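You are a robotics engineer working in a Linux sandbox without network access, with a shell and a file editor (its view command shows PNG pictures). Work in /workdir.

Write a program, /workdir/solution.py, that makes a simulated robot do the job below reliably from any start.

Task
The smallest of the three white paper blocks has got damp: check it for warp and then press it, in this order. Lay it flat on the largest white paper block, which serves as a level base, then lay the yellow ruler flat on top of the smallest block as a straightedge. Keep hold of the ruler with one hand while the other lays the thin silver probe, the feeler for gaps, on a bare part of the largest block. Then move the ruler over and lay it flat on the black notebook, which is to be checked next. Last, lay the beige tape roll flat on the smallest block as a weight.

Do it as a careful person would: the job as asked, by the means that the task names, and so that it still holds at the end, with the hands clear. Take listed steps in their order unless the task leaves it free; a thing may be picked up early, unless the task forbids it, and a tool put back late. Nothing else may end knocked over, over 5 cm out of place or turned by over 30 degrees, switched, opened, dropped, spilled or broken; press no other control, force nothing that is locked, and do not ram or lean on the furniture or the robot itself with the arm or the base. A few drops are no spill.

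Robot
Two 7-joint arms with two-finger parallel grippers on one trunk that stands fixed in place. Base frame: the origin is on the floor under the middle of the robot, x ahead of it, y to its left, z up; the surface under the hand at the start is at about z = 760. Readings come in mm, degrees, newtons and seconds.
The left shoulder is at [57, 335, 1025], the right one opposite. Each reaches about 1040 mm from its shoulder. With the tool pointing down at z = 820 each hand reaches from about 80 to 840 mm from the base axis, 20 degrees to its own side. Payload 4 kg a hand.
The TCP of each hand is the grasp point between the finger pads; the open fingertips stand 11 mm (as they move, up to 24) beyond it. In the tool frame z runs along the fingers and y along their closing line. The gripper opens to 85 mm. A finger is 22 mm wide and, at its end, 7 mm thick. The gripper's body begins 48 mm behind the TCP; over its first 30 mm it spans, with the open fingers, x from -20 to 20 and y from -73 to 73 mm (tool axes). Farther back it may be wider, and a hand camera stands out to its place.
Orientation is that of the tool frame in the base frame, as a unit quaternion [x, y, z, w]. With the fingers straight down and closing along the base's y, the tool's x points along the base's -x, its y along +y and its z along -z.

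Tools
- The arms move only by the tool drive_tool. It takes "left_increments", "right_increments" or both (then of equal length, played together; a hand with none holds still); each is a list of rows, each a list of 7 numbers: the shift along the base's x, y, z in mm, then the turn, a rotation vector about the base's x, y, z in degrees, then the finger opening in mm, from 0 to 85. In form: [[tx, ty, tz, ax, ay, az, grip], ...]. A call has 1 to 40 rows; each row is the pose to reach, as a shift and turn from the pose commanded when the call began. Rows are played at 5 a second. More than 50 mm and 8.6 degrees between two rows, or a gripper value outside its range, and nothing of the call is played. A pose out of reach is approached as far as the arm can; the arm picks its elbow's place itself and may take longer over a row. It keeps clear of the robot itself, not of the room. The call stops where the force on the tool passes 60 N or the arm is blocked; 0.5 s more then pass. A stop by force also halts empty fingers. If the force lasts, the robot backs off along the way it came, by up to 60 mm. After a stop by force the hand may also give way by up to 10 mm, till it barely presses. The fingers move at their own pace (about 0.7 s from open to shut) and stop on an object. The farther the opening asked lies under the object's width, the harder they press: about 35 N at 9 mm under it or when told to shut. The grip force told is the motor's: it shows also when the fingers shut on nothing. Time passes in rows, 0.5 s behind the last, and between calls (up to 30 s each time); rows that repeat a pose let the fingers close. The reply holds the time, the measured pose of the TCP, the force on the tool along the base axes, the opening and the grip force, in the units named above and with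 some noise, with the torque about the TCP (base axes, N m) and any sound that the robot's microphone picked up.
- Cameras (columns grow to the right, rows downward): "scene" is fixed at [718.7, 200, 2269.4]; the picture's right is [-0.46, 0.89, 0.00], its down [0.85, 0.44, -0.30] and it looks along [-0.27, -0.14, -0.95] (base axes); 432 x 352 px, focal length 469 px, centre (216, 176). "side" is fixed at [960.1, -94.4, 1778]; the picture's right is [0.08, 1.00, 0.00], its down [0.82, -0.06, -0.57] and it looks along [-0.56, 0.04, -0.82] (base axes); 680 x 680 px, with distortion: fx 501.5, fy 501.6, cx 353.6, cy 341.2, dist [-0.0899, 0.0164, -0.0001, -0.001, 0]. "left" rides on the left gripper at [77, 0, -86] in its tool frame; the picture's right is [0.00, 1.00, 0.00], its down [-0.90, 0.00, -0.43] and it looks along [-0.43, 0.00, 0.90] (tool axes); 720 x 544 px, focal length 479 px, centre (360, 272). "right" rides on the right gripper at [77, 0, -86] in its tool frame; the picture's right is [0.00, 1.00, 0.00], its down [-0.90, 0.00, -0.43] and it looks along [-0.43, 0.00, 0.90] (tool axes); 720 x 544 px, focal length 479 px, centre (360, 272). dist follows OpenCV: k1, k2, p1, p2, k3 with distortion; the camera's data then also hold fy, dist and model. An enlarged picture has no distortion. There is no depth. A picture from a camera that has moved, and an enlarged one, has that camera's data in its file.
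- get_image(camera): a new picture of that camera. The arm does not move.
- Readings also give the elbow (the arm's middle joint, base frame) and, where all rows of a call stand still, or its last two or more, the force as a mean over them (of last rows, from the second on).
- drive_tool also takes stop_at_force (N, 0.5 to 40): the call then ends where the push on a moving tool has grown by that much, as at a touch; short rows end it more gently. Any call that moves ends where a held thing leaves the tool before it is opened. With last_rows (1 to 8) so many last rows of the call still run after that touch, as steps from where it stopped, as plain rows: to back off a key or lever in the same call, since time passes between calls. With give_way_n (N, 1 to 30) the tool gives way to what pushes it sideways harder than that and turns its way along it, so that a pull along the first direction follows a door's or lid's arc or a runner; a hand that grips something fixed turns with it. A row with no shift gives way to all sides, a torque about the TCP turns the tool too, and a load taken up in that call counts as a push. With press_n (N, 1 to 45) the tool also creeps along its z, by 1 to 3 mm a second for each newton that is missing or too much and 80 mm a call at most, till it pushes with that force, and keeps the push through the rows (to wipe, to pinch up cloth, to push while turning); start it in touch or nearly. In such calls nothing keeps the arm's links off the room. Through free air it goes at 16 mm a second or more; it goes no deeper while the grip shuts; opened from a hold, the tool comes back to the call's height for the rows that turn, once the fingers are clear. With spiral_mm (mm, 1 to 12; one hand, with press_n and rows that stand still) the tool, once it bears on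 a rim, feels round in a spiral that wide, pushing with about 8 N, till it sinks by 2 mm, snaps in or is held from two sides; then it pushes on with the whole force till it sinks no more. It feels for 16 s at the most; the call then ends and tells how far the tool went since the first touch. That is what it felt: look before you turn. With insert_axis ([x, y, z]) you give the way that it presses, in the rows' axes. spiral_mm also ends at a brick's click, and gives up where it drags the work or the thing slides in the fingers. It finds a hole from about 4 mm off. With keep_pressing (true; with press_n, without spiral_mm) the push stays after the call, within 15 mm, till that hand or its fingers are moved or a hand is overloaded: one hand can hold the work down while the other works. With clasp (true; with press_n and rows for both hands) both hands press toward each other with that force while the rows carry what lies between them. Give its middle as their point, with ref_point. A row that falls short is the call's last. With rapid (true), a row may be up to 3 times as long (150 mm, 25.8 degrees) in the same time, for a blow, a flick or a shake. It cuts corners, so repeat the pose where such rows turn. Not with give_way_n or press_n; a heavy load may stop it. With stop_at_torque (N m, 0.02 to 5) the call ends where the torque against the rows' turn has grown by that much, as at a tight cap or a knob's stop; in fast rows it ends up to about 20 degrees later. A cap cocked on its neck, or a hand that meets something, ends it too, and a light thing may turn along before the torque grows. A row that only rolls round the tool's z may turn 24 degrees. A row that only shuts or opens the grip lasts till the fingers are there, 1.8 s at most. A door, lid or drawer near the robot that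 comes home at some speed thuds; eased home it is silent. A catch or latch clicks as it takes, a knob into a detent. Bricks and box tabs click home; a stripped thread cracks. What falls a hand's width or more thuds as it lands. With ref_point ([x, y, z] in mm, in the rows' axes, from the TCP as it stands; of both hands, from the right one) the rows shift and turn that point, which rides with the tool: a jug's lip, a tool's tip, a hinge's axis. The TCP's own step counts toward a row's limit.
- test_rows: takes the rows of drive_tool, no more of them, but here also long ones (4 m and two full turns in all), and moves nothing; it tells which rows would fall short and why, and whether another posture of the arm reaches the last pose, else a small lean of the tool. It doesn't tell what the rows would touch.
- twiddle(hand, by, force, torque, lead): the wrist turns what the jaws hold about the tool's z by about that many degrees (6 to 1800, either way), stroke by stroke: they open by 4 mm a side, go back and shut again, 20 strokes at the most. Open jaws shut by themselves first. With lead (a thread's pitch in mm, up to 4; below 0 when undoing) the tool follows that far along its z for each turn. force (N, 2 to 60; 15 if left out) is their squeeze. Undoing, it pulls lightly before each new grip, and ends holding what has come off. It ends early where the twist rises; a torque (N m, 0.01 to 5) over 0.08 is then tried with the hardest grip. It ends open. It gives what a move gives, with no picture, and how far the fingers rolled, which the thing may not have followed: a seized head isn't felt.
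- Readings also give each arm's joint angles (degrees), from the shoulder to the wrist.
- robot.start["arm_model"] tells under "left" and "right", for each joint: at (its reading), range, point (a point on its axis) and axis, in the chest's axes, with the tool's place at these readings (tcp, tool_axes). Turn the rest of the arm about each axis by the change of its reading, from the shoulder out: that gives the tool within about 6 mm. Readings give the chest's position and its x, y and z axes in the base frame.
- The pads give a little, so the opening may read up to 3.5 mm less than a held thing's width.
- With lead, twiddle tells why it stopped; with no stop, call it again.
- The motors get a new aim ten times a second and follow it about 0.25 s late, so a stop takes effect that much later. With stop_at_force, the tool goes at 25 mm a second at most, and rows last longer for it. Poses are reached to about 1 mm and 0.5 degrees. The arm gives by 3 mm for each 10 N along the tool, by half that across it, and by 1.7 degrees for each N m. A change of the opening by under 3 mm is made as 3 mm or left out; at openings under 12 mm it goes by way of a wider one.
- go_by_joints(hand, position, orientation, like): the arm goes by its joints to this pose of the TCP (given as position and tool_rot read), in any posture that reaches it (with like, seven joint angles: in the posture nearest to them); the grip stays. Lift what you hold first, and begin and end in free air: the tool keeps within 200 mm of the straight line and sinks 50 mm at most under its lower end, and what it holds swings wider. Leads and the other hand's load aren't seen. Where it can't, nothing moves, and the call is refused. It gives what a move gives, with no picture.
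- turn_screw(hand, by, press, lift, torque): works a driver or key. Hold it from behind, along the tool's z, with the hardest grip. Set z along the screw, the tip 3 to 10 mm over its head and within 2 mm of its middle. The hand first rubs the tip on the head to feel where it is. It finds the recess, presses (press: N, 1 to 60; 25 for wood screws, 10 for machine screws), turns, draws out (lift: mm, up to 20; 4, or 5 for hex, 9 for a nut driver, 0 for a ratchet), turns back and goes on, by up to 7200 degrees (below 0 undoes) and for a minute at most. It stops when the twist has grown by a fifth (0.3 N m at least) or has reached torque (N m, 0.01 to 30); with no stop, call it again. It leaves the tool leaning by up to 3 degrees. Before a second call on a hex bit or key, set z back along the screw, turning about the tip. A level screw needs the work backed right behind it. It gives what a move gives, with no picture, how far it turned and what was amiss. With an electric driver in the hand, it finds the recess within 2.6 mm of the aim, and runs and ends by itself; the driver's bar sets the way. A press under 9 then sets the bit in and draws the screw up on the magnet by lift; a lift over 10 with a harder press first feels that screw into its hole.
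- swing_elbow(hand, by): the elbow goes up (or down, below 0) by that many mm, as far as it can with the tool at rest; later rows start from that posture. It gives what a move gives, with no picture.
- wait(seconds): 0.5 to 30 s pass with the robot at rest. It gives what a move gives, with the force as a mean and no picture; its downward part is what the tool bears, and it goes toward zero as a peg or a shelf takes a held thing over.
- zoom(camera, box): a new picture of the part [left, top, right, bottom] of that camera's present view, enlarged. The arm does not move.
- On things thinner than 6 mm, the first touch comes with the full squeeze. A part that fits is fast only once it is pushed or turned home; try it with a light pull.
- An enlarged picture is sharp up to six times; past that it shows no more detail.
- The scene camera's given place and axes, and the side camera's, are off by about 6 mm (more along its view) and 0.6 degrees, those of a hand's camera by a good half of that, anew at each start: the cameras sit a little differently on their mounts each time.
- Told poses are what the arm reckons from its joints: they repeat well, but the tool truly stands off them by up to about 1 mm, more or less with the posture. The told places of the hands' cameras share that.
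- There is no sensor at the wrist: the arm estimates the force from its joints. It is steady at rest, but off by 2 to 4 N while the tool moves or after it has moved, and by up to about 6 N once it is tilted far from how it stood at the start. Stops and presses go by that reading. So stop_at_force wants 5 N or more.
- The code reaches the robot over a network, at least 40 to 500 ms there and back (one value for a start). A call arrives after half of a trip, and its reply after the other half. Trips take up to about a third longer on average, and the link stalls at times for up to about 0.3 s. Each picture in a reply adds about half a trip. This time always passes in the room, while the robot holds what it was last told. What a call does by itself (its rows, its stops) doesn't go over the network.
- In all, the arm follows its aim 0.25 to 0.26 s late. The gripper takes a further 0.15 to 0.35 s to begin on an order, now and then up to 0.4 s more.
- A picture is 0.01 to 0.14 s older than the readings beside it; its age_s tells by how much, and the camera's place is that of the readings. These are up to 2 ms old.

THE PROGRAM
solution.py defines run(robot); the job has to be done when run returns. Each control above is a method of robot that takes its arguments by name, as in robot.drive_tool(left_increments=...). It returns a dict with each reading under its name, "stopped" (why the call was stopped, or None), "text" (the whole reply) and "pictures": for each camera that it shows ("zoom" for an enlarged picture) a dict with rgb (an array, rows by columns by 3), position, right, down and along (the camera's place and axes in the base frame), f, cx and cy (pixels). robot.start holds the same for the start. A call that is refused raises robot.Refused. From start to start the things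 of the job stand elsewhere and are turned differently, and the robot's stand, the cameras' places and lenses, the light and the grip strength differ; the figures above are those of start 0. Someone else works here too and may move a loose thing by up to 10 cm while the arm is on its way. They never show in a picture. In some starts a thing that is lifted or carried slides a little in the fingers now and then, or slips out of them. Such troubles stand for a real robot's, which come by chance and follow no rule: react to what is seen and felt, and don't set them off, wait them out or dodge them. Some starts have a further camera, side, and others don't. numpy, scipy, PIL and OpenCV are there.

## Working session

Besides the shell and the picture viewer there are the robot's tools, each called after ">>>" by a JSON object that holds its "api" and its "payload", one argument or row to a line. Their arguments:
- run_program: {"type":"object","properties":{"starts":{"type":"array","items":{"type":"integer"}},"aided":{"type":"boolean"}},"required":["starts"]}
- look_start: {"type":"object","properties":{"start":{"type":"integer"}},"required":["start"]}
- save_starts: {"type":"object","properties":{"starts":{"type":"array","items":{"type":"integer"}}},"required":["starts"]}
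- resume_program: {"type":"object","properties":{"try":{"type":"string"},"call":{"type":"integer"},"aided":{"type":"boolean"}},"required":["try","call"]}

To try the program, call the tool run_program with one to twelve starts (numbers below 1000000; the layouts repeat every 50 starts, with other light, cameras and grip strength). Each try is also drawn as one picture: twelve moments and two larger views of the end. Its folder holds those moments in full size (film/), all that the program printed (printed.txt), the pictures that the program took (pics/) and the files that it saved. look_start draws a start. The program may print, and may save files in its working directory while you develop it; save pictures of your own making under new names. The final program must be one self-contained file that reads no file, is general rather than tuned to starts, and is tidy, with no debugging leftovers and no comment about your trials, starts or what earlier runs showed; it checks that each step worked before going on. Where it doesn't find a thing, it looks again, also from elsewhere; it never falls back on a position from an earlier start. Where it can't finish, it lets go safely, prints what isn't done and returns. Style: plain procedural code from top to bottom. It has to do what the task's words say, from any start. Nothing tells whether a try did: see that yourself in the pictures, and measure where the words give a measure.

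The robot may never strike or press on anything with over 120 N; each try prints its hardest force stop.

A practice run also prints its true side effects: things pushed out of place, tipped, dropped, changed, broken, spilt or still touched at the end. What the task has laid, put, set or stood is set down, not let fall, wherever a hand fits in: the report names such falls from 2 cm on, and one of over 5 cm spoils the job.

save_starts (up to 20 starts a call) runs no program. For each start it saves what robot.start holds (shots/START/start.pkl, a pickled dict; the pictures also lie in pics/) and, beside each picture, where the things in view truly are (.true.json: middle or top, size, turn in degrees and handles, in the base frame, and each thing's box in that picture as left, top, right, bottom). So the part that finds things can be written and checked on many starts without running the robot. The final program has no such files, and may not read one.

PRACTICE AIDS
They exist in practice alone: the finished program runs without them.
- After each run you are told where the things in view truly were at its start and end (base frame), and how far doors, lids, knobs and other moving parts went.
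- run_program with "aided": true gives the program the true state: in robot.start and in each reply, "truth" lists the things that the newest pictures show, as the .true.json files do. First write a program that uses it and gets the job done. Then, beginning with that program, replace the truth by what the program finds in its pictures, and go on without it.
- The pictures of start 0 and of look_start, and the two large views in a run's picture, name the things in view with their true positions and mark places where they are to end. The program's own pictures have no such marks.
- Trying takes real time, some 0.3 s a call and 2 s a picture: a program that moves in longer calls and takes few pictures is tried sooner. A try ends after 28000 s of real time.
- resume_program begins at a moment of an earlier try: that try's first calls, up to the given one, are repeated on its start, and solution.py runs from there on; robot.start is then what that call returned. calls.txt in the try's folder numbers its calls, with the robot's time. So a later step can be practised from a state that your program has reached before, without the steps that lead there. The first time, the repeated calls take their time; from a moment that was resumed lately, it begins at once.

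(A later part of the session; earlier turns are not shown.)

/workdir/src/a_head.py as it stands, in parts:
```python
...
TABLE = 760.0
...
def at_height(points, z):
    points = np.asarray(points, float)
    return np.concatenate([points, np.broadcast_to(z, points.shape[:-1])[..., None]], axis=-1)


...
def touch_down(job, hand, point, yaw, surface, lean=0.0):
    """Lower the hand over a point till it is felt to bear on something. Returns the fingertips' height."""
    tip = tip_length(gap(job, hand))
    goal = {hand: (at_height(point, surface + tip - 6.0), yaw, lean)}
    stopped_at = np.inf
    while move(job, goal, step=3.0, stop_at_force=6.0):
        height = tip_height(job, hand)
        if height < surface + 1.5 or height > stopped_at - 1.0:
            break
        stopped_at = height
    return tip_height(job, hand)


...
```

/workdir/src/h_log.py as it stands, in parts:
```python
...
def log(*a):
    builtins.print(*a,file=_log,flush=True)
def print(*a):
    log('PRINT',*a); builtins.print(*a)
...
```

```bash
    return cv2.remap(image, pixels.astype(np.float32), None, cv2.INTER_LINEAR)


def grid(box, cell):
    x, y = np.arange(box[0], box[1], cell), np.arange(box[2], box[3], cell)
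    return np.stack(np.meshgrid(x, y, indexing="ij"), axis=-1)


def ramp(value, zero, one):
    return np.clip((value - zero) / (one - zero), 0.0, 1.0)


def matness(rgb):
    """How much each pixel looks like the teal desk mat, lit or in shadow."""
    red, green, blue = np.moveaxis(rgb, -1, 0)
    return ramp((np.minimum(green, blue * 1.3) - red) / (green + red + 12.0), 0.1, 0.22)


# ------------------------------------------------------- the map of the desk

def map_cells(points):
    """Columns and rows of base points in the desk's map, which has a cell a millimetre."""
    return (np.asarray(points) - [MAP_BOX[0], MAP_BOX[2]])[..., ::-1]


def bare_mat(view):
    """Which cells of the map the view shows, and which of them as bare mat."""
    pixels = project(view, at_height(grid(MAP_BOX, 1.0), TABLE + 2.0))
    shown = sample(view.clear, pixels) > 0.99
    return shown, shown & (sample(matness(view.rgb), pixels) > 0.5)


def update_map(job, views):
    shown, bare = np.any([bare_mat(view) for view in views], axis=0)
    job.taken[shown] = ~bare[shown]


def outline_desk(job):
    """Keep the extent of the mat: the flush rim and the floor beyond it are in no one's way."""
    bare = cv2.morphologyEx((~job.taken).astype(np.uint8), cv2.MORPH_OPEN, np.ones((15, 15), np.uint8))
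    mat = cv2.fillConvexPoly(np.zeros_like(bare), cv2.convexHull(cv2.findNonZero(bare)), 1)
    job.mat = cv2.erode(mat, np.ones((9, 9), np.uint8)) > 0


def room_around(job, *names):
    """Each map cell's distance from the nearest thing other than the named ones."""
    taken = (job.taken & job.mat).astype(np.uint8)
    for name in names:
        corners = to_base(job.places[name], footprint(name, grow=3.0 + 0.5 * SIZE[name][2]))
        cv2.fillConvexPoly(taken, np.round(map_cells(corners)).astype(np.int32), 0)
    taken = cv2.morphologyEx(taken, cv2.MORPH_OPEN, np.ones((3, 3), np.uint8))
    for other, place in job.places.items():
        if other not in names and other not in job.held.values() and place[3] + SIZE[other][2] > job.places[names[0]][3]:
            corners = to_base(place, footprint(other))
            cv2.fillConvexPoly(taken, np.round(map_cells(corners)).astype(np.int32), 1)
    outside = cv2.distanceTransform(1 - taken, cv2.DIST_L2, 5)
    return outside - cv2.distanceTransform(taken, cv2.DIST_L2, 5)


def clearance(room, points):
    columns, rows = np.round(map_cells(points)).astype(int).T
    return room[np.clip(rows, 0, room.shape[0] - 1), np.clip(columns, 0, room.shape[1] - 1)].min()
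E
cat > c_find.py <<'E'
E
cat > d_look.py <<'E'


# ----------------------------------------------------------------- looking

def lookout_pose(hand, point, turn=0.0, height=LOOKOUT):
    """A pose from which the hand's camera has this point of the table in the clear part of its view."""
    yaw = bearing(point - SHOULDER[hand][:2]) + SIDE[hand] * (10.0 + turn)
    pose = (at_height(point - (0.34 * height - 77.0) * heading(yaw), TABLE + height - 86.0), yaw, 0.0)
    while not in_reach(hand, pose):
        pose[0][:2] -= 10.0 * heading(bearing(pose[0][:2] - SHOULDER[hand][:2]))
    return pose


def survey(job):
    """Look over the whole near part of the desk with both hands, and find what can be found."""
    views = []
    for hand in SIDE:
        job.grip[hand] = job.grip[hand] if job.held[hand] else OPEN
    for x, y, yaw in ((380.0, 150.0, -10.0), (480.0, 190.0, 90.0), (380.0, 520.0, 15.0)):
        travel(job, {hand: (np.array([x, y * side, TABLE + 370.0]), yaw * side, 0.0) for hand, side in SIDE.items()})
        views += [take_view(job, hand) for hand in SIDE]
    found = recognise_all(job, views)
    update_map(job, views)
    outline_desk(job)
    return found


def find(job, hand, name):
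    """Look for a thing from above: where it was last, then from other sides, then all over the desk."""
    last = job.places[name][:2] if name in job.places else np.array([480.0, 250.0 * SIDE[hand]])
    if not job.held[hand]:
        job.grip[hand] = OPEN
    views = []
    for shift, turn, height in (((0, 0), 0.0, LOOKOUT), ((0, 0), 80.0, LOOKOUT), ((-60, 0), 30.0, 300.0), ((80, 0), 0.0, 300.0)):
        travel(job, {hand: lookout_pose(hand, last + shift, turn, height)})
        views.append(take_view(job, hand))
        if recognise(job, name, views[-1:], last) or (len(views) > 1 and recognise(job, name, views, last)):
            update_map(job, views)
            return
    if name not in survey(job):
        raise RuntimeError(f"the {name} is not to be found")
    park(job, "left", "right")


def still_there(job, name, *hands):
    """Take a close look from where the hands stand: is the thing where it was?"""
    views = [take_view(job, hand) for hand in hands]
    if not confirm(job, name, views):
        return False
    update_map(job, views)
    return True


def locate(job, hand, name):
    """Look down on a thing where it should be, and search for it if it is not there."""
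    job.grip[hand] = OPEN
    travel(job, {hand: lookout_pose(hand, job.places[name][:2], height=340.0)})
    if not still_there(job, name, hand):
        find(job, hand, name)
E
cat > e_job.py <<'E'


# -------------------------------------------------------- choosing the grips

def pinch(name, along, aside, opening, turn=0.0):
    """A one-handed grip: its middle and yaw in the thing's axes, and the room that the fingers need."""
    fingers = np.vstack([patch(-12, 12, opening / 2, opening / 2 + 13), patch(-12, 12, -opening / 2 - 13, -opening / 2)])
    middle = to_base(np.array([0.0, 0.0, turn]), [along, aside])
    return SimpleNamespace(middle=middle, turn=turn, opening=opening, cost=0.0,
                           fingers=to_base(np.array([*middle, turn]), fingers))


def grips_on(name):
    """All the ways to take a thing, each with a cost for being off balance or a tight fit."""
    length, width, _ = SIZE[name]
    grips = []
    if name == "small block":
        for turn, half in ((0.0, length / 2), (90.0, width / 2)):
            for aside in (0.0, -12.0, 12.0):
                grip = SimpleNamespace(middle=aside * heading(turn + 90), turn=turn, half=half, cost=abs(aside) / 4)
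                fingers = np.vstack([patch(half + 4, half + 26, -12, 12), patch(-half - 26, -half - 4, -12, 12)])
                grip.fingers = to_base(np.array([*grip.middle, turn]), fingers)
                grips.append(grip)
    elif name == "tape":
        for turn in np.arange(0.0, 360.0, 20.0):
            grips.append(pinch(name, 0.0, (width - TAPE_WALL) / 2, TAPE_WALL + 18.0, turn))
    else:
        for along in (0.0, -12.0, 12.0, -24.0, 24.0):
            for play, aside in ((6.0, 0.0), (4.0, 0.0), (4.0, -1.5), (4.0, 1.5)):
                grips.append(pinch(name, along, aside, width + 2 * play))
                grips[-1].cost = abs(along) / 8 + (6.0 - play) / 2 + abs(aside) / 2
    return grips


def pinch_pose(hand, place, grip, z):
    point = to_base(place, grip.middle)
    return at_height(point, z + tip_length(grip.opening)), easy_yaw(hand, point, place[2] + grip.turn), 0.0


def clasp_poses(middle, line, half, z):
    """Both shut hands leaning in on a block, their tips half its span from its middle and at height z."""
    poses = {}
    for hand, side in SIDE.items():
        yaw, lean = line - 90.0, -side * CLASP_LEAN
        inner, outer = attitude(yaw, lean).apply([[0.0, -7.0 * side, 24.0], [0.0, 7.0 * side, 24.0]])
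        poses[hand] = (at_height(middle + side * half * heading(line) - inner[:2], z - outer[2]), yaw, lean)
    return poses


def clasp_line(place, grip):
    """The direction from the right hand to the left one."""
    return 105.0 + wrap(place[2] + grip.turn - 105.0, 180.0)


def grip_merit(job, hand, name, place, grip, room):
    """Room for the fingers less the grip's cost; under zero the grip is of no use."""
    free = clearance(room, to_base(place, grip.fingers))
    cost = grip.cost
    if name == "small block":
        line = clasp_line(place, grip)
        poses = clasp_poses(to_base(place, grip.middle), line, grip.half + 12.0, place[3])
        if not 45.0 < line < 150.0 or not all(in_reach(side, pose) for side, pose in poses.items()):
            return -100.0
        cost += abs(line - 100.0) / 15
    else:
        pose = pinch_pose(hand, place, grip, HOVER)
        if not in_reach(hand, pose):
            return -100.0
        if name == "tape":
            cost += abs(wrap(bearing(pose[0][:2] - place[:2]) + 130.0)) / 30
    return 20.0 + min(free, 8.0) - cost if free >= 1.0 else free - 1.0 - cost / 10


def best_grip(job, hand, name, place, room):
    grips = grips_on(name)
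    merits = [grip_merit(job, hand, name, place, grip, room) for grip in grips]
    return max(merits), grips[int(np.argmax(merits))]


def slide_free(job, hand, name, room):
    """Press a thing that is hemmed in with the shut fingertips, and slide it to where it can be taken."""
    place = job.places[name]
    length, width, _ = SIZE[name]
    body = to_base(place, patch(-length / 2, length / 2, -width / 2, width / 2, step=6.0))
    least = min(2.0, clearance(room, body) - 1.0)
    choices = []
    for way in heading(place[2] + np.arange(0.0, 360.0, 30.0)).T:
        for distance in (8.0, 16.0, 24.0, 36.0, 48.0, 64.0):
            shifted = place + [*(distance * way), 0.0, 0.0]
            if clearance(room, body + distance * way) < least or clearance(job.mat, to_base(shifted, patch(-15, 15, -15, 15))) == 0:
                break
            choices.append((best_grip(job, hand, name, shifted, room)[0] - distance / 10, *(distance * way)))
    if not choices or max(choices)[0] < 0.0:
        return False
    shift = np.array(max(choices)[1:])
    yaw = easy_yaw(hand, place, place[2])
    job.grip[hand] = 0.0
    travel(job, {hand: (at_height(place[:2], HOVER + 24.0), yaw, 0.0)})
    if still_there(job, name, hand):
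        place = job.places[name]
        touch_down(job, hand, place[:2], yaw, top_of(job, name))
        shares = [0.0, 0.0, 0.0, *np.linspace(0.0, 1.0, int(np.linalg.norm(shift) / 4) + 2)]
        drive(job, {hand: [[*(share * shift), 0, 0, 0, 0, 0] for share in shares]}, press_n=8.0)
        move(job, {hand: at_level(job, hand, HOVER)}, step=15.0)
        job.places[name] = place + [*shift, 0.0, 0.0]
    return True


def choose_grip(job, hand, name):
    """The best grip on a thing, after sliding it clear of its neighbours if need be."""
    for _ in range(3):
        room = room_around(job, name)
        merit, grip = best_grip(job, hand, name, job.places[name], room)
        if merit > 0.0 or name == "tape" or not slide_free(job, hand, name, room):
            break
        find(job, hand, name)
    merit, grip = best_grip(job, hand, name, job.places[name], room_around(job, name))
    if merit <= -100.0:
        raise RuntimeError(f"the {name} is out of reach")
    return grip


# ------------------------------------------------------ carrying in one hand

def try_pinch(job, hand, name, grip):
    """Feel for the surface beside a thing, shut the fingers just above it and lift."""
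    place = job.places[name]
    point, yaw, _ = pinch_pose(hand, place, grip, HOVER)
    move(job, {hand: (at_height(point[:2], top_of(job, name) + 18.0 + tip_length(grip.opening)), yaw, 0.0)}, step=15.0)
    surface = touch_down(job, hand, point[:2], yaw, place[3])
    if surface > place[3] + 2.5:
        print(f"The fingers met something beside the {name}.")
        return False
    width = TAPE_WALL if name == "tape" else SIZE[name][1]
    level = surface + (4.0 if name == "tape" else 0.6)
    for _ in range(3):
        rise = level + tip_length(width) - position(job, hand)[2]
        if abs(rise) < 0.25:
            break
        drive(job, {hand: [[0, 0, rise, 0, 0, 0, job.grip[hand]]]})
    set_grip(job, hand, max(0.0, width - 12.0))
    job.held[hand] = name
    if holds(job, hand):
        job.hang[hand] = tip_height(job, hand) - surface
        job.offset[hand] = to_thing(np.array([*position(job, hand)[:2], yaw]), place[:2] + to_base(place, grip.middle) - point[:2])
        job.offset[hand] = np.array([job.offset[hand][0], job.offset[hand][1] if name == "tape" else 0.0, wrap(place[2] - yaw)])
        move(job, {hand: at_level(job, hand, CARRY + job.hang[hand])}, step=8.0)
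    return holds(job, hand)


def pick_up(job, hand, name):
    for _ in range(TRIES):
        grip = choose_grip(job, hand, name)
        job.grip[hand] = grip.opening
        if travel(job, {hand: pinch_pose(hand, job.places[name], grip, HOVER)}) and still_there(job, name, hand):
            if try_pinch(job, hand, name, grip):
                return
            job.grip[hand] = grip.opening
        find(job, hand, name)
    raise RuntimeError(f"the {name} could not be picked up")


def carry_pose(job, hand, point, yaw, lean=0.0):
    """The pose that carries the middle of the hand's load over a point."""
    tcp = point - to_base(np.array([0.0, 0.0, yaw]), job.offset[hand][:2])
    tips = at_height(tcp, CARRY + job.hang[hand])
    return tips - attitude(yaw, lean).apply([0.0, 0.0, tip_length(gap(job, hand))]), yaw, lean


def note_load(job, hand):
    """Keep a load's place up with the hand, so that it is looked for where it came down."""
    name = job.held[hand]
    tips = position(job, hand) + rotation(job, hand).apply([0.0, 0.0, tip_length(gap(job, hand))])
    point = to_base(np.array([*tips[:2], job.yaw[hand]]), job.offset[hand][:2])
    job.places[name] = np.array([*point, job.yaw[hand] + job.offset[hand][2], support_under(job, name, point)])


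def lay_on(job, hand, base, plan):
    """Carry the load to where plan says on the base, and lower it till it rests. The grip is kept."""
    for _ in range(TRIES):
        pose = plan(job)
        arrived = travel(job, {hand: pose})
        note_load(job, hand)
        if not holds(job, hand):
            return False
        if arrived and still_there(job, base, hand):
            pose = plan(job)
            expected = top_of(job, base) + job.hang[hand]
            level = touch_down(job, hand, pose[0][:2], pose[1], expected, pose[2])
            note_load(job, hand)
            if not holds(job, hand):
                return False
            if abs(level - expected) < 4.0:
                return True
            print(f"The {job.held[hand]} came down {level - expected:.0f} mm off the top of the {base}.")
        find(job, hand, base)
    raise RuntimeError(f"the {job.held[hand]} could not be laid on the {base}")


# ---------------------------------------------------------- where things go

def far_end(job):
    """The large block's long direction, pointing away from the right arm."""
    large = job.places["large block"]
    return 45.0 + wrap(large[2] - 45.0, 180.0)


def small_block_goal(job, grip):
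    """Middle and clasp line for the small block: square on the large one, and toward its far end."""
    axis = far_end(job)
    line = 92.0 + wrap(axis - 92.0, 90.0)
    lengthwise = abs(wrap(line - grip.turn - axis, 180.0)) < 45.0
    return job.places["large block"][:2] + (40.0 if lengthwise else 50.0) * heading(axis), line


def bare_end(job):
    """The direction from the small block to the roomier end of the large one."""
    large = job.places["large block"]
    return large[2] + (180.0 if to_thing(large, job.places["small block"][:2])[0] > 0.0 else 0.0)


def ruler_on_block(job):
    way = bare_end(job)
    point = job.places["small block"][:2] - 6.0 * heading(way)
    return carry_pose(job, "left", point, easy_yaw("left", point, way + 90.0))


def probe_on_block(job):
    """Across the large block's bare end, with the right hand leaning away from the left one."""
    way = bare_end(job)
    point = job.places["large block"][:2] + (SIZE["large block"][0] / 2 - 32.0) * heading(way)
    yaw = easy_yaw("right", point, way + 90.0)
    point = point - NEEDLE / 2 * heading(yaw + job.offset["right"][2])
    return carry_pose(job, "right", point, yaw, 10.0 * np.sign(wrap(yaw - way)))


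def ruler_on_notebook(job):
    """Along the notebook, off its spiral, and with the ends clear of the things around it."""
    notebook = job.places["notebook"]
    room = room_around(job, "notebook")
    length, width, _ = SIZE["ruler"]
    body = patch(-length / 2, length / 2, -width / 2, width / 2)
    choices = []
    for turn in (0.0, -10.0, 10.0, -20.0, 20.0):
        for along in (0.0, -12.0, 12.0, -24.0, 24.0):
            place = np.array([*to_base(notebook, [along, 0.0]), notebook[2] + turn])
            choices.append((min(clearance(room, to_base(place, body)), 15.0) - abs(turn) / 4 - abs(along) / 4, *place))
    point, yaw = np.array(max(choices)[1:3]), max(choices)[3]
    return carry_pose(job, "left", point, easy_yaw("left", point, yaw))


def tape_on_block(job):
    point = job.places["small block"][:2]
    return carry_pose(job, "right", point, easy_yaw("right", point, job.yaw["right"], 360.0))


# --------------------------------------------------- carrying in both hands

def clasp_middle(job):
    return (position(job, "left") + position(job, "right")) / 2


def clasped(job, grip):
    """Whether both hands press, and stand the block's span apart."""
    apart = position(job, "left") - position(job, "right")
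    squeeze = (np.array(job.now["left_contact_force"]) - job.now["right_contact_force"]) @ apart / np.linalg.norm(apart) / 2
    return squeeze > 5.0 and 10.0 < np.linalg.norm(apart) - 2 * grip.half < 30.0


def clasp_move(job, shift, turn=0.0, step=10.0, settle=2):
    """Shift and turn what the hands press between them."""
    count = int(np.clip(np.ceil(max(np.linalg.norm(shift) / step, abs(turn) / 2.5)), 1, 40 - settle))
    shares = [0.5 - 0.5 * np.cos(np.pi * min(1.0, (row + 1) / count)) for row in range(count + settle)]
    rows = [[*(share * np.asarray(shift)), 0.0, 0.0, share * turn, 0.0] for share in shares]
    middle = (clasp_middle(job) - position(job, "right")).tolist()
    return drive(job, {"left": rows, "right": rows}, clasp=True, press_n=CLASP_FORCE, ref_point=middle)


def unclasp(job):
    """Ease both hands off sideways, then lift them."""
    way = at_height(heading(bearing(position(job, "left") - position(job, "right"))), 0.0)
    drive(job, {hand: [[*(side * out * way), 0, 0, 0, 0] for out in range(4, 25, 4)] for hand, side in SIDE.items()})
    move(job, {hand: at_level(job, hand, HOVER) for hand in SIDE}, step=15.0)
    job.clasping = False


def try_clasp(job, grip):
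    """Take the small block between both hands and set it on the large one. False if it did not get there."""
    job.grip.update(left=0.0, right=0.0)
    place = job.places["small block"]
    if not travel(job, clasp_poses(to_base(place, grip.middle), clasp_line(place, grip), grip.half + 5.0, HOVER)):
        return False
    if not still_there(job, "small block", "left", "right"):
        return False
    place = job.places["small block"]
    middle, line = to_base(place, grip.middle), clasp_line(place, grip)
    move(job, clasp_poses(middle, line, grip.half + 4.0, place[3] + 28.0), step=15.0)
    beside = clasp_poses(middle, line, grip.half + 4.0, place[3] + 1.5)
    for _ in range(3):
        if not move(job, beside, step=3.0, stop_at_force=7.0):
            break
    if any(position(job, hand)[2] > pose[0][2] + 2.0 for hand, pose in beside.items()):
        print("A hand met something beside the small block.")
        return False

    job.clasping = True
    rest = clasp_middle(job)[2] - place[3]
    clasp_move(job, np.zeros(3), settle=14)
    if clasped(job, grip):
        clasp_move(job, [0.0, 0.0, CARRY - 4.0 + rest - clasp_middle(job)[2]], step=4.0)
    arrived = False
    for _ in range(3):
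        if not clasped(job, grip):
            break
        goal, goal_line = small_block_goal(job, grip)
        goal = to_base(np.array([*goal, goal_line - line + place[2]]), grip.middle)
        now_line = bearing(position(job, "left") - position(job, "right"))
        clasp_move(job, at_height(goal - clasp_middle(job)[:2], 0.0), wrap(goal_line - now_line))
        arrived = np.linalg.norm(goal - clasp_middle(job)[:2]) < 6.0
        if arrived:
            break
    turned = place[2] + wrap(bearing(position(job, "left") - position(job, "right")) - line)
    point = to_base(np.array([*clasp_middle(job)[:2], turned]), -grip.middle)
    job.places["small block"] = np.array([*point, turned, support_under(job, "small block", point)])
    if clasped(job, grip):
        clasp_move(job, [0.0, 0.0, job.places["small block"][3] + rest - 1.0 - clasp_middle(job)[2]], step=3.0)
    unclasp(job)
    return arrived


# ---------------------------------------------------------------- the steps

def small_block_is_laid(job):
    corners = to_base(job.places["small block"], footprint("small block"))
    along = to_thing(job.places["large block"], corners)[:, 0]
    bare = SIZE["large block"][0] / 2 - min(along.max(), -along.min())
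    return lies_within(job, corners, "large block", margin=1.0) and bare > 75.0


def lay_small_block(job):
    for _ in range(TRIES):
        try_clasp(job, choose_grip(job, "right", "small block"))
        park(job, "left")
        locate(job, "right", "large block")
        locate(job, "right", "small block")
        if small_block_is_laid(job):
            return
    raise RuntimeError("the small block could not be laid on the large one")


def probe_is_laid(job):
    points = to_base(job.places["probe"], patch(-SIZE["probe"][0] / 2, SIZE["probe"][0] / 2 + NEEDLE, 0.0, 0.0))
    touches = any(lies_within(job, point, "small block", margin=-6.0) for point in points)
    return lies_within(job, points, "large block") and not touches


def check_for_warp(job):
    """Hold the ruler on the small block with the left hand while the right one lays the probe."""
    for _ in range(TRIES):
        if not holds(job, "right"):
            park(job, "left")
            pick_up(job, "right", "probe")
            park(job, "right")
        if not holds(job, "left"):
            pick_up(job, "left", "ruler")
        if not holds(job, "right") or not lay_on(job, "left", "small block", ruler_on_block):
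            continue
        if not lay_on(job, "right", "large block", probe_on_block):
            continue
        let_go(job, "right")
        laid = still_there(job, "probe", "right") and probe_is_laid(job)
        if laid and holds(job, "left"):
            park(job, "right")
            return
    raise RuntimeError("the probe could not be laid while the ruler was held")


def move_onto(job, hand, name, base, plan, off_middle):
    """Lay a thing on a base, let go, and see that it lies there."""
    for _ in range(TRIES):
        if not holds(job, hand):
            pick_up(job, hand, name)
        laid = lay_on(job, hand, base, plan)
        if laid:
            let_go(job, hand)
        locate(job, hand, name)
        if laid and np.linalg.norm(job.places[name][:2] - job.places[base][:2]) < off_middle:
            park(job, hand)
            return
    raise RuntimeError(f"the {name} could not be laid on the {base}")


def give_up(job):
    """Set down whatever is held where it is, and take the hands away."""
    if job.clasping:
        unclasp(job)
    for hand in SIDE:
        if holds(job, hand):
            note_load(job, hand)
            touch_down(job, hand, position(job, hand)[:2], job.yaw[hand], TABLE, job.lean[hand])
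            let_go(job, hand)
    park(job, "left", "right")


def run(robot):
    job = SimpleNamespace(
        robot=robot, now=robot.start, places={}, clasping=False,
        taken=np.ones(grid(MAP_BOX, 1.0).shape[:2], bool), mat=None,
        mount={hand: np.zeros(6) for hand in SIDE}, grip=dict.fromkeys(SIDE, OPEN),
        yaw=dict.fromkeys(SIDE, 0.0), lean=dict.fromkeys(SIDE, 0.0),
        held=dict.fromkeys(SIDE), hang={}, offset={})
    to_do = ["lay the small block on the large one", "hold the ruler on it and lay the probe",
             "lay the ruler on the notebook", "lay the tape on the small block"]
    try:
        found = survey(job)
        for name in SIZE:
            if name not in found:
                find(job, "left" if name in ("ruler", "notebook") else "right", name)
        lay_small_block(job)
        to_do.pop(0)
        check_for_warp(job)
        to_do.pop(0)
        move_onto(job, "left", "ruler", "notebook", ruler_on_notebook, 40.0)
        to_do.pop(0)
        move_onto(job, "right", "tape", "small block", tape_on_block, 15.0)
        print("Done.")
    except (RuntimeError, robot.Refused) as reason:
        print(f"Stopped: {reason}. Not done: {'; '.join(to_do)}.")
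        give_up(job)
E
cat > h_truth.py <<'E'

def from_truth(job,name):
    t=DEV['truth'].get(TNAME[name])
    if t is None: return None
    return tplace(name,t)
def recognise(job,name,views,near=None):
    p=from_truth(job,name)
    if p is not None: job.places[name]=p
    return p is not None
def recognise_all(job,views):
    return [n for n in SIZE if recognise(job,n,views)]
def confirm(job,name,views):
    p=from_truth(job,name)
    ok=np.linalg.norm(p[:2]-job.places[name][:2])<8
    if ok: job.places[name]=p
    return ok
E
cat > h_log.py <<'E'

# ======== development harness ========
import pickle, sys, time, builtins, traceback
DEV={'truth':{}, 'n':0, 'views':[], 'last':{}}
TNAME={'large block':'large paper block','small block':'postcard block','notebook':'notebook','ruler':'ruler','probe':'stirring probe','tape':'masking tape'}
_log=open('log.txt','w')
def log(*a):
    builtins.print(*a,file=_log,flush=True)
def print(*a):
    log('PRINT',*a); builtins.print(*a)
def tplace(name,t):
    yaw=t['yaw']+(90 if name=='notebook' else 0); c=np.array(t['centre'][:2],float)
    if name=='probe': c=c-22*heading(yaw)
    return np.array([*c,yaw,t['centre'][2]-{'large block':5,'small block':5,'notebook':6,'ruler':1.4,'probe':3.6,'tape':12.4}[name]])
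def _truth(r):
    for t in r.get('truth') or []:
        if t['name'] in TNAME.values():
            o=DEV['truth'].get(t['name'])
            if o and (np.linalg.norm(np.array(o['centre'])-t['centre'])>1.5 or abs(o['tilt']-t['tilt'])>1 or abs(wrap(o['yaw']-t['yaw']))>1.5):
                log('        >>',t['name'],t['centre'],t['yaw'],'tilt',t['tilt'])
            DEV['truth'][t['name']]=t
_drive=drive
def drive(job,rows,**o):
    s=_drive(job,rows,**o); r=job.now; DEV['n']+=1
    who=[f.name for f in traceback.extract_stack()[:-1] if f.name not in('move','travel','drive','w')][-1]
    log(f"    {DEV['n']} t{r['time']} {who}",*[f"|{h[0]} {r[h+'_position']} y{job.yaw[h]:.0f} F{r[h+'_contact_force']} g{r[h+'_finger_gap']}" for h in rows],
        (s or '').replace('the force on the tool changed by as much as was asked','touch').split('; the commanded')[0], *[l for l in r['text'].splitlines() if any(k in l for k in ('short','sound','heard','thud'))])
    _truth(r); return s
_take=take_view
def take_view(job,hand):
    g=job.robot.get_image; box={}
    class P:
        def get_image(self,**k): box['r']=g(**k); return box['r']
    rb=job.robot; job.robot=P()
    try: v=_take(job,hand)
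    finally: job.robot=rb
    DEV['n']+=1; _truth(box['r']); p=box['r']['pictures'][hand]
    who=[f.name for f in traceback.extract_stack()[:-1] if f.name not in('w','<listcomp>')][-3:]
    rec=dict(hand=hand,pic={k:(cv2.imencode('.png',np.asarray(x))[1] if k=='rgb' else x) for k,x in p.items()},now={k:x for k,x in job.now.items() if k not in('pictures','truth','text')},
             held=dict(job.held),truth=dict(DEV['truth']),who=who,places={k:x.copy() for k,x in job.places.items()},subject=DEV.get('subject'),mount=job.mount[hand].copy())
    v.index=len(DEV['views']); DEV['views'].append(rec); log('    view',v.index,hand,who[-1],DEV.get('subject'))
    return v
def _wrap(fn):
    f=globals()[fn]
    def w(job,*a,**k):
        names=[x for x in a if isinstance(x,str) and x in SIZE]
        if names: DEV['subject']=names[0]
        quiet=fn in('confirm','recognise','choose_grip','still_there')
        if not quiet: log(fn,*[x for x in a if isinstance(x,str)])
        t0=time.process_time(); r=f(job,*a,**k)
        if fn in('confirm','recognise','recognise_all'):
            for n in (names or SIZE):
                t=DEV['truth'].get(TNAME[n]); p=job.places.get(n)
                e=None if t is None or p is None else p-tplace(n,t)
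                if e is not None: e[2]=0 if n=='tape' else wrap(e[2],360 if n=='probe' else 180)
                log('  ',fn,n,bool(r) if names else n in r,None if p is None else np.round(p,1).tolist(),'ERR',None if e is None else np.round(e,1).tolist(),f'cpu {time.process_time()-t0:.1f}')
        elif fn=='choose_grip':
            log('   grip',names[0],'mid',np.round(r.middle,1),'turn',r.turn,'open',getattr(r,'opening',None),'free',round(float(clearance(room_around(job,names[0]),to_base(job.places[names[0]],r.fingers))),1))
        elif fn in('try_pinch','try_clasp','lay_on','slide_free'): log('  ->',fn,r)
        return r
    globals()[fn]=w
for _f in 'survey find locate still_there confirm recognise recognise_all choose_grip slide_free try_pinch pick_up lay_on try_clasp move_onto give_up'.split(): _wrap(_f)
_run=run
def run(robot):
    _truth(robot.start); DEV['t0']=dict(DEV['truth'])
    try: _run(robot)
    finally:
        pickle.dump(DEV['views'],open('views.pkl','wb'))
E
cd ..; cat > build.sh <<'E'
#!/bin/bash
# build.sh truth|log|final
cd /workdir/src
cat a_head.py b_sight.py c_find.py d_look.py e_job.py > ../solution.py
[ "$1" = truth ] && cat h_truth.py h_log.py >> ../solution.py
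[ "$1" = log ] && cat h_log.py >> ../solution.py
python3 -m py_compile ../solution.py && wc -l ../solution.py
E
chmod +x build.sh; ./build.sh truth
```

```text
929 ../solution.py
```

>>> {"api": "run_program", "payload": {
  "starts": [0],
  "aided": true
}}

```text
start 0: the program ran to its end; ended at 154 s after 94 calls; force stops 0; side effects: none; picture: runs/006_start0/film.png
truly, at the start (base frame, mm): postcard block middle [447.0, -120.0, 765.0], turned 1.0 degrees; large paper block middle [415.0, 67.0, 765.0], turned 175.0 degrees; ruler middle [510.0, 350.0, 761.0], turned -90.0 degrees; stirring probe middle [363.0, -321.0, 764.0], turned 160.0 degrees; notebook middle [379.0, 493.0, 766.0], turned 1.0 degrees; masking tape middle [420.0, -501.0, 772.0], turned 104.0 degrees; quinacridone gold half pan middle [648.0, 210.0, 765.0], turned 12.0 degrees; quinacridone burnt orange half pan middle [664.0, 225.0, 765.0], turned -55.0 degrees; arylide yellow deep half pan middle [667.0, 267.0, 765.0], turned 4.0 degrees; naphthol red half pan middle [658.0, 180.0, 765.0], turned -92.0 degrees; quinacridone red half pan middle [666.0, 200.0, 765.0], turned -98.0 degrees; alizarin crimson half pan middle [658.0, 159.0, 765.0], turned -91.0 degrees; ultramarine blue half pan middle [657.0, 132.0, 765.0], turned -84.0 degrees; french ultramarine half pan middle [653.0, 108.0, 765.0], turned -84.0 degrees; quinacridone burnt orange tube middle [717.0, 222.0, 768.0], turned -97.0 degrees; quinacridone red tube middle [714.0, 200.0, 768.0], turned -97.0 degrees
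truly, at the end (base frame, mm): postcard block middle [451.0, 63.0, 775.0], turned -4.0 degrees; large paper block middle [415.0, 67.0, 765.0], turned 175.0 degrees; ruler middle [378.0, 492.0, 774.0], turned -89.0 degrees; stirring probe middle [316.0, 76.0, 773.0], turned 85.0 degrees; notebook middle [379.0, 493.0, 766.0], turned 1.0 degrees; masking tape middle [450.0, 62.0, 792.0], turned 103.0 degrees; watercolor block middle [645.0, 450.0, 765.0], turned -87.0 degrees; fine marker middle [634.0, -347.0, 765.0], turned -96.0 degrees; pencil middle [660.0, -420.0, 764.0], turned 6.0 degrees; sponge middle [615.0, 605.0, 776.0]; cerulean blue tube middle [634.0, -275.0, 768.0], turned -87.0 degrees; marker cap middle [684.0, -351.0, 765.0], turned -96.0 degrees; burnt sienna tube middle [628.0, -238.0, 768.0], turned -94.0 degrees; cerulean blue tube cap middle [671.0, -273.0, 770.0], turned -87.0 degrees; arylide yellow deep half pan middle [667.0, 267.0, 765.0], turned 4.0 degrees; burnt sienna tube cap middle [665.0, -240.0, 770.0], turned -94.0 degrees
truly, parts that move: palette tin lid turns from 0 (shut) to 182 (open) degrees: 182 at the start, 182 to 182 on the way, 182 at the end; scale tare button slides from 0 (shut) to 2 (open) mm: -0 at the start, -0 to -0 on the way, -0 at the end
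The ruler is not in the left hand.
Done.
```

```bash
cd /workdir; d=$(ls -d runs/* | tail -1); ls $d; cut -c1-220 $d/log.txt
```

```text
calls.txt
film
film.png
log.txt
pics
printed.txt
solution.py
views.pkl
survey
    1 t2.4 survey |l [380.9, 150.7, 1129.0] y-10 F[-1.6, -0.4, -1.1] g85.1 |r [379.6, -150.0, 1129.6] y10 F[-0.3, 2.1, -0.7] g85.1 
    view 0 left survey None
    view 1 right survey None
    4 t7.1 survey |l [479.0, 188.9, 1131.8] y90 F[-1.5, -0.3, -0.5] g85.1 |r [480.1, -190.0, 1130.7] y-90 F[-1.8, 2.5, -1.7] g85.1 
    view 2 left survey None
    view 3 right survey None
    7 t10.5 survey |l [379.4, 521.3, 1129.1] y15 F[-1.5, -1.0, -0.8] g85.1 |r [380.2, -520.0, 1129.5] y-15 F[-2.0, 1.4, -2.0] g85.1 
    view 4 left survey None
    view 5 right survey None
recognise_all
   recognise large block True [415.0, 67.0, 175.0, 760.0] ERR [0.0, 0.0, 0.0, 0.0] cpu 0.0
   recognise small block True [447.0, -120.0, 1.0, 760.0] ERR [0.0, 0.0, 0.0, 0.0] cpu 0.0
   recognise notebook True [379.0, 493.0, 91.0, 760.0] ERR [0.0, 0.0, 0.0, 0.0] cpu 0.0
   recognise ruler True [510.0, 350.0, -90.0, 759.6] ERR [0.0, 0.0, 0.0, 0.0] cpu 0.0
   recognise probe True [383.7, -328.5, 160.0, 760.4] ERR [0.0, 0.0, 0.0, 0.0] cpu 0.0
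   recognise tape True [420.0, -501.0, 104.0, 759.6] ERR [0.0, 0.0, 0.0, 0.0] cpu 0.0
   recognise_all large block True [415.0, 67.0, 175.0, 760.0] ERR [0.0, 0.0, 0.0, 0.0] cpu 0.0
   recognise_all small block True [447.0, -120.0, 1.0, 760.0] ERR [0.0, 0.0, 0.0, 0.0] cpu 0.0
   recognise_all notebook True [379.0, 493.0, 91.0, 760.0] ERR [0.0, 0.0, 0.0, 0.0] cpu 0.0
   recognise_all ruler True [510.0, 350.0, -90.0, 759.6] ERR [0.0, 0.0, 0.0, 0.0] cpu 0.0
   recognise_all probe True [383.7, -328.5, 160.0, 760.4] ERR [0.0, 0.0, 0.0, 0.0] cpu 0.0
   recognise_all tape True [420.0, -501.0, 104.0, 759.6] ERR [0.0, 0.0, 0.0, 0.0] cpu 0.0
   grip small block mid [-0.  0.] turn 90.0 open None free 14.0
try_clasp
    10 t15.7 try_clasp |l [447.0, -50.3, 850.1] y1 F[-2.0, -0.9, -0.5] g0.0 |r [447.8, -190.8, 850.2] y1 F[-0.6, 0.9, -1.0] g0.0 
    view 6 left still_there small block
    view 7 right still_there small block
   confirm small block True [447.0, -120.0, 1.0, 760.0] ERR [0.0, 0.0, 0.0, 0.0] cpu 0.0
    13 t17.4 try_clasp |l [445.5, -50.0, 813.7] y1 F[-1.0, -0.8, -0.8] g0.0 |r [448.1, -188.3, 812.7] y1 F[-0.8, 1.2, 0.1] g0.0 
    14 t20.0 try_clasp |l [446.5, -50.8, 786.2] y1 F[-1.7, -0.7, 0.3] g0.0 |r [449.1, -190.4, 786.5] y1 F[0.1, 1.0, 0.4] g0.0 
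    15 t23.6 clasp_move |l [447.3, -58.3, 786.5] y1 F[-5.7, 23.7, 7.9] g0.0 |r [449.3, -182.3, 786.7] y0 F[-2.0, -20.6, 2.1] g0.0 
    16 t26.2 clasp_move |l [448.9, -57.8, 812.4] y1 F[-2.8, 22.9, -1.6] g0.0 |r [449.7, -181.2, 817.0] y0 F[0.4, -21.5, -1.9] g0.0 
        >> postcard block [449.0, -119.0, 793.0] 0.0 tilt 2
    17 t31.0 clasp_move |l [457.0, 123.2, 816.1] y-3 F[-0.7, 21.3, -0.6] g0.0 |r [449.7, 0.4, 813.5] y-5 F[-3.2, -22.1, 0.2] g0.0 
        >> postcard block [453.0, 62.0, 793.0] -4.0 tilt 2
    18 t33.4 clasp_move |l [456.9, 124.0, 796.5] y-3 F[1.4, 22.2, -1.1] g0.0 |r [449.9, 1.2, 796.8] y-5 F[-2.1, -22.7, 4.5] g0.0 
        >> postcard block [453.0, 63.0, 775.0] -4.0 tilt 0
    19 t36.0 unclasp |l [455.2, 132.1, 798.5] y-4 F[-2.2, -0.4, -1.4] g0.0 |r [446.7, -7.4, 799.2] y-4 F[-0.9, 3.8, 0.0] g0.0 
        >> postcard block [451.0, 63.0, 775.0] -4.0 tilt 0
    20 t37.4 unclasp |l [455.9, 132.8, 849.3] y-4 F[-0.6, -1.0, 0.5] g0.0 |r [446.5, -7.3, 848.8] y-4 F[-0.6, 1.1, -1.7] g0.0 
  -> try_clasp True
    21 t40.0 park |l [429.4, 449.8, 979.7] y45 F[-1.3, -2.4, -2.5] g0.0 
locate right large block
    22 t41.9 locate |r [385.7, 42.3, 1013.9] y38 F[-1.2, 1.9, -1.1] g85.1 
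    view 8 right still_there large block
   confirm large block True [415.0, 67.0, 175.0, 760.0] ERR [0.0, 0.0, 0.0, 0.0] cpu 0.0
locate right small block
    24 t43.0 locate |r [421.6, 40.2, 1014.4] y35 F[-2.5, 1.7, -2.4] g85.1 
    view 9 right still_there small block
   confirm small block True [451.0, 63.0, -4.0, 770.0] ERR [0.0, 0.0, 0.0, 0.0] cpu 0.0
    26 t44.1 park |l [430.4, 449.7, 979.5] y45 F[-1.5, -1.0, -0.4] g0.0 
pick_up right probe
   grip probe mid [0. 0.] turn 0.0 open 18.5 free 96.3
    27 t46.8 pick_up |r [383.1, -328.9, 848.6] y-20 F[-0.8, 3.7, -1.0] g17.9 
    view 10 right still_there probe
   confirm probe True [383.7, -328.5, 160.0, 760.4] ERR [0.0, 0.0, 0.0, 0.0] cpu 0.0
try_pinch right probe
    29 t48.3 try_pinch |r [384.0, -327.5, 808.3] y-20 F[-0.1, 1.0, 0.4] g17.9 
    30 t51.0 touch_down |r [383.9, -328.3, 784.3] y-20 F[-0.9, 2.6, 0.2] g17.9 stopped in row 10 (right hand): touch
    31 t51.8 try_pinch |r [383.9, -328.4, 784.3] y-20 F[-1.0, 3.0, -0.6] g17.9 
    32 t52.6 try_pinch |r [384.0, -328.3, 785.3] y-20 F[0.5, 1.1, -1.2] g17.9 
    33 t53.4 try_pinch |r [383.9, -328.2, 785.2] y-20 F[0.6, 1.2, -1.3] g17.9 
    34 t55.0 set_grip |r [383.9, -328.2, 785.3] y-20 F[0.6, 1.1, -1.1] g6.4 
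        >> stirring probe [363.0, -321.0, 764.0] 160.0 tilt 3
    35 t56.6 try_pinch |r [383.9, -329.1, 820.4] y-20 F[-0.1, 2.4, -2.3] g6.4 
        >> stirring probe [363.0, -321.0, 799.0] 160.0 tilt 4
  -> try_pinch True
    36 t58.4 park |r [429.7, -450.1, 820.5] y-20 F[-1.0, 2.6, -2.1] g6.4 
        >> stirring probe [409.0, -442.0, 799.0] 160.0 tilt 4
pick_up left ruler
   grip ruler mid [0. 0.] turn 0.0 open 46.0 free 31.8
    37 t60.6 pick_up |l [509.9, 349.4, 845.7] y90 F[-1.7, -0.6, -0.5] g46.1 
    view 11 left still_there ruler
   confirm ruler True [510.0, 350.0, -90.0, 759.6] ERR [0.0, 0.0, 0.0, 0.0] cpu 0.0
try_pinch left ruler
    39 t62.0 try_pinch |l [509.5, 350.5, 802.1] y90 F[-1.3, -0.8, -1.7] g46.1 
    40 t64.7 touch_down |l [510.3, 350.3, 781.7] y90 F[-1.4, 0.2, -0.4] g46.1 stopped in row 10 (left hand): touch
    41 t65.5 try_pinch |l [510.7, 350.0, 783.7] y90 F[-1.3, -0.5, -1.5] g46.1 
    42 t67.0 set_grip |l [510.8, 350.0, 783.8] y90 F[-1.1, -0.4, -1.0] g33.9 
    43 t68.7 try_pinch |l [510.8, 350.6, 819.3] y90 F[-0.4, -0.7, -1.7] g33.9 
        >> ruler [511.0, 351.0, 797.0] -90.0 tilt 0
  -> try_pinch True
lay_on left small block
    44 t71.7 lay_on |l [457.1, 62.1, 818.9] y85 F[-1.6, 0.0, -1.5] g33.9 
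        >> ruler [457.0, 62.0, 796.0] -95.0 tilt 0
    view 12 left still_there small block
   confirm small block True [451.0, 63.0, -4.0, 770.0] ERR [0.0, 0.0, 0.0, 0.0] cpu 0.0
    46 t74.2 touch_down |l [457.6, 61.8, 803.9] y85 F[-0.9, 0.5, 0.3] g33.9 stopped in row 8 (left hand): touch
        >> ruler [458.0, 62.0, 782.0] -95.0 tilt 0
  -> lay_on True
lay_on right large block
    47 t79.3 lay_on |r [311.2, 54.2, 821.1] y-95 F[-0.9, 2.6, -1.3] g6.4 
        >> stirring probe [317.0, 76.0, 800.0] 85.0 tilt 13
    view 13 right still_there large block
   confirm large block True [415.0, 67.0, 175.0, 760.0] ERR [0.0, 0.0, 0.0, 0.0] cpu 0.0
    49 t82.7 touch_down |r [311.6, 54.3, 794.9] y-95 F[-0.5, 2.6, 0.0] g6.4 stopped in row 11 (right hand): touch
        >> stirring probe [317.0, 76.0, 774.0] 85.0 tilt 13
  -> lay_on True
    50 t84.1 set_grip |r [311.6, 54.0, 796.0] y-95 F[0.2, 2.8, 0.6] g17.9 
        >> stirring probe [316.0, 76.0, 773.0] 85.0 tilt 30
    51 t85.7 let_go |r [311.3, 53.4, 868.0] y-95 F[-0.9, 0.5, -1.9] g17.9 
    view 14 right still_there probe
   confirm probe True [314.1, 54.1, 85.0, 769.4] ERR [0.0, 0.0, 0.0, 0.0] cpu 0.0
    53 t89.4 park |r [430.2, -450.3, 980.2] y-45 F[-0.3, 1.5, -1.3] g17.9 
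move_onto left ruler notebook
lay_on left notebook
    54 t90.6 lay_on |l [457.0, 62.5, 819.1] y85 F[-0.3, 0.0, -1.1] g33.9 
        >> ruler [457.0, 62.0, 797.0] -95.0 tilt 0
    55 t92.3 lay_on |l [429.6, 212.4, 818.7] y87 F[-1.0, -0.1, -1.0] g21.6 stopped in row 7 (left hand): the held thing left the tool
        >> ruler [447.0, 171.0, 776.0] -96.0 tilt 5
PRINT The ruler is not in the left hand.
  -> lay_on False
locate left ruler
    56 t95.8 locate |l [391.0, 218.5, 1014.4] y-8 F[-1.0, -0.9, -1.0] g84.8 
    view 15 left still_there ruler
   confirm ruler False [429.6, 212.4, -93.0, 760.0] ERR [-17.4, 41.4, 3.0, -14.6] cpu 0.0
find left ruler
    58 t97.1 find |l [360.9, 221.5, 1103.8] y-8 F[-1.9, 0.1, -0.5] g84.8 
    view 16 left find ruler
   recognise ruler True [447.0, 171.0, -96.0, 774.6] ERR [0.0, 0.0, 0.0, 0.0] cpu 0.0
pick_up left ruler
   grip ruler mid [-24.   0.] turn 0.0 open 46.0 free 3.6
    60 t100.8 pick_up |l [449.8, 194.8, 846.4] y84 F[-0.5, -1.1, -1.1] g46.1 
    view 17 left still_there ruler
   confirm ruler True [447.0, 171.0, -96.0, 774.6] ERR [0.0, 0.0, 0.0, 0.0] cpu 0.0
try_pinch left ruler
    62 t102.1 try_pinch |l [449.3, 194.5, 816.3] y84 F[-0.6, -0.5, -0.8] g46.1 
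    63 t104.5 touch_down |l [449.8, 195.8, 790.0] y84 F[-1.0, -0.7, -0.6] g46.1 
    64 t105.3 try_pinch |l [449.9, 195.9, 792.6] y84 F[-0.6, -0.4, -1.5] g46.1 
    65 t106.1 try_pinch |l [449.9, 195.9, 792.6] y84 F[-0.5, -0.3, -1.5] g46.1 
    66 t106.9 try_pinch |l [449.8, 195.9, 791.6] y84 F[0.0, -0.2, -2.1] g46.1 
    67 t108.3 set_grip |l [449.8, 195.8, 791.8] y84 F[-1.0, 0.9, -1.7] g33.9 
    68 t109.7 try_pinch |l [449.6, 195.9, 819.5] y84 F[-0.8, -0.2, -1.3] g33.9 
        >> ruler [447.0, 171.0, 804.0] -96.0 tilt 6
  -> try_pinch True
lay_on left notebook
    69 t113.1 lay_on |l [378.8, 517.5, 818.8] y91 F[-1.1, -1.2, -2.5] g33.9 
        >> ruler [380.0, 493.0, 803.0] -88.0 tilt 6
    view 18 left still_there notebook
   confirm notebook True [379.0, 493.0, 91.0, 760.0] ERR [0.0, 0.0, 0.0, 0.0] cpu 0.0
    71 t116.0 touch_down |l [379.2, 518.9, 798.1] y91 F[-0.6, -0.3, -0.9] g33.9 stopped in row 10 (left hand): touch
        >> ruler [380.0, 494.0, 782.0] -88.0 tilt 4
    72 t117.4 touch_down |l [378.7, 518.8, 796.9] y91 F[-1.7, 0.4, 0.3] g33.9 stopped in row 4 (left hand): touch
        >> ruler [379.0, 494.0, 780.0] -88.0 tilt 3
    73 t118.6 touch_down |l [378.6, 518.8, 796.7] y91 F[-0.2, 0.7, 0.3] g33.9 stopped in row 3 (left hand): touch
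  -> lay_on True
    74 t120.0 set_grip |l [378.5, 518.1, 796.0] y91 F[-1.7, 1.0, -0.5] g45.6 
        >> ruler [378.0, 492.0, 774.0] -89.0 tilt 0
    75 t121.7 let_go |l [378.2, 517.7, 866.6] y91 F[-0.8, -0.8, -1.5] g45.6 
locate left ruler
    76 t123.9 locate |l [348.2, 470.4, 1014.4] y36 F[-0.7, 1.7, -0.5] g85.1 
    view 19 left still_there ruler
   confirm ruler True [378.0, 492.0, -89.0, 772.6] ERR [0.0, 0.0, 0.0, 0.0] cpu 0.0
    78 t125.6 park |l [430.2, 450.6, 978.9] y45 F[-1.5, 1.0, -2.6] g85.1 
move_onto right tape small block
pick_up right tape
   grip tape mid [-30.2  36. ] turn 40.0 open 36.0 free 164.3
    79 t127.0 pick_up |r [392.7, -538.4, 847.5] y-36 F[-1.4, 2.4, 0.9] g36.0 
    view 20 right still_there tape
   confirm tape True [420.0, -501.0, 104.0, 759.6] ERR [0.0, 0.0, 0.0, 0.0] cpu 0.0
try_pinch right tape
    81 t128.2 try_pinch |r [392.1, -538.7, 825.3] y-36 F[-1.5, 1.4, 0.9] g36.0 
    82 t132.3 touch_down |r [392.5, -540.0, 782.8] y-36 F[-1.6, 0.8, 1.1] g36.0 stopped in row 17 (right hand): touch
    83 t133.1 try_pinch |r [392.4, -539.5, 788.1] y-36 F[-1.9, 2.9, -0.8] g36.0 
    84 t134.7 set_grip |r [392.4, -539.6, 788.2] y-36 F[-0.8, 2.8, 1.3] g17.9 
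        >> masking tape [419.0, -502.0, 773.0] 104.0 tilt 0
    85 t136.3 try_pinch |r [392.1, -539.9, 823.8] y-36 F[-0.6, 2.0, -3.2] g17.9 
        >> masking tape [419.0, -503.0, 806.0] 103.0 tilt 1
  -> try_pinch True
lay_on right small block
    86 t139.3 lay_on |r [408.8, -245.5, 824.0] y-36 F[-0.3, 1.6, -2.4] g17.9 
        >> masking tape [436.0, -208.0, 806.0] 104.0 tilt 1
    87 t142.3 lay_on |r [423.1, 24.9, 823.7] y-36 F[-0.4, 1.5, -2.8] g17.9 
        >> masking tape [450.0, 62.0, 806.0] 104.0 tilt 1
    view 21 right still_there small block
   confirm small block True [451.0, 63.0, -4.0, 770.0] ERR [0.0, 0.0, 0.0, 0.0] cpu 0.0
    89 t144.8 touch_down |r [423.2, 24.3, 809.6] y-36 F[-0.8, 2.3, -0.3] g17.9 stopped in row 8 (right hand): touch
        >> masking tape [450.0, 62.0, 792.0] 104.0 tilt 0
  -> lay_on True
    90 t146.0 set_grip |r [423.1, 24.5, 809.5] y-36 F[-2.6, 1.7, 0.3] g30.1 
    91 t147.4 let_go |r [423.7, 24.4, 868.8] y-36 F[-2.5, 1.9, -0.3] g30.1 
locate right tape
    92 t150.3 locate |r [419.0, 40.0, 1013.7] y35 F[-0.9, 0.0, -1.1] g85.1 
    view 22 right still_there tape
   confirm tape True [450.0, 62.0, 103.0, 779.6] ERR [0.0, 0.0, 0.0, 0.0] cpu 0.0
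    94 t153.8 park |r [429.6, -449.4, 980.2] y-45 F[-1.2, 2.2, -1.3] g85.1 
PRINT Done.
```

```bash
cd /workdir; python3 - <<'E'
import re
p='src/a_head.py'; s=open(p).read()
s=s.replace("goal = {hand: (at_height(point, surface + tip - 6.0), yaw, lean)}","goal = {hand: (at_height(point, TABLE + tip - 6.0), yaw, lean)}")
open(p,'w').write(s)
E
./build.sh truth
cat > summ.py <<'E'
import sys,glob,re,os
# summary of the last N runs: notable lines only
n=int(sys.argv[1]); ds=sorted(glob.glob('runs/*'),key=lambda d:(int(os.path.basename(d).split('_')[0]),))[-n:]
for d in ds:
    if not os.path.exists(d+'/log.txt'): print('==',d,'no log'); continue
    L=open(d+'/log.txt').read().splitlines(); print('==',d,len(L))
    for i,l in enumerate(L):
        bad=any(k in l for k in ('PRINT','False','slide_free','give_up','short','sound','thud')) or ('stopped' in l and not l.rstrip().endswith('touch')) or l.startswith('find')
        m=re.search(r'free (-?[\d.]+)',l)
        if m and float(m.group(1))<5: bad=True
        m=re.search(r'ERR \[(.*)\]',l)
        if m:
            e=[abs(float(x)) for x in m.group(1).split(',')]
            if max(e[:2])>float(os.environ.get('TOL',4)) or e[2]>2 or e[3]>3: bad=True
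        if bad and 'PRINT Done' not in l: print('  ',i,l.strip()[:200])
E
```

```text
929 ../solution.py
```

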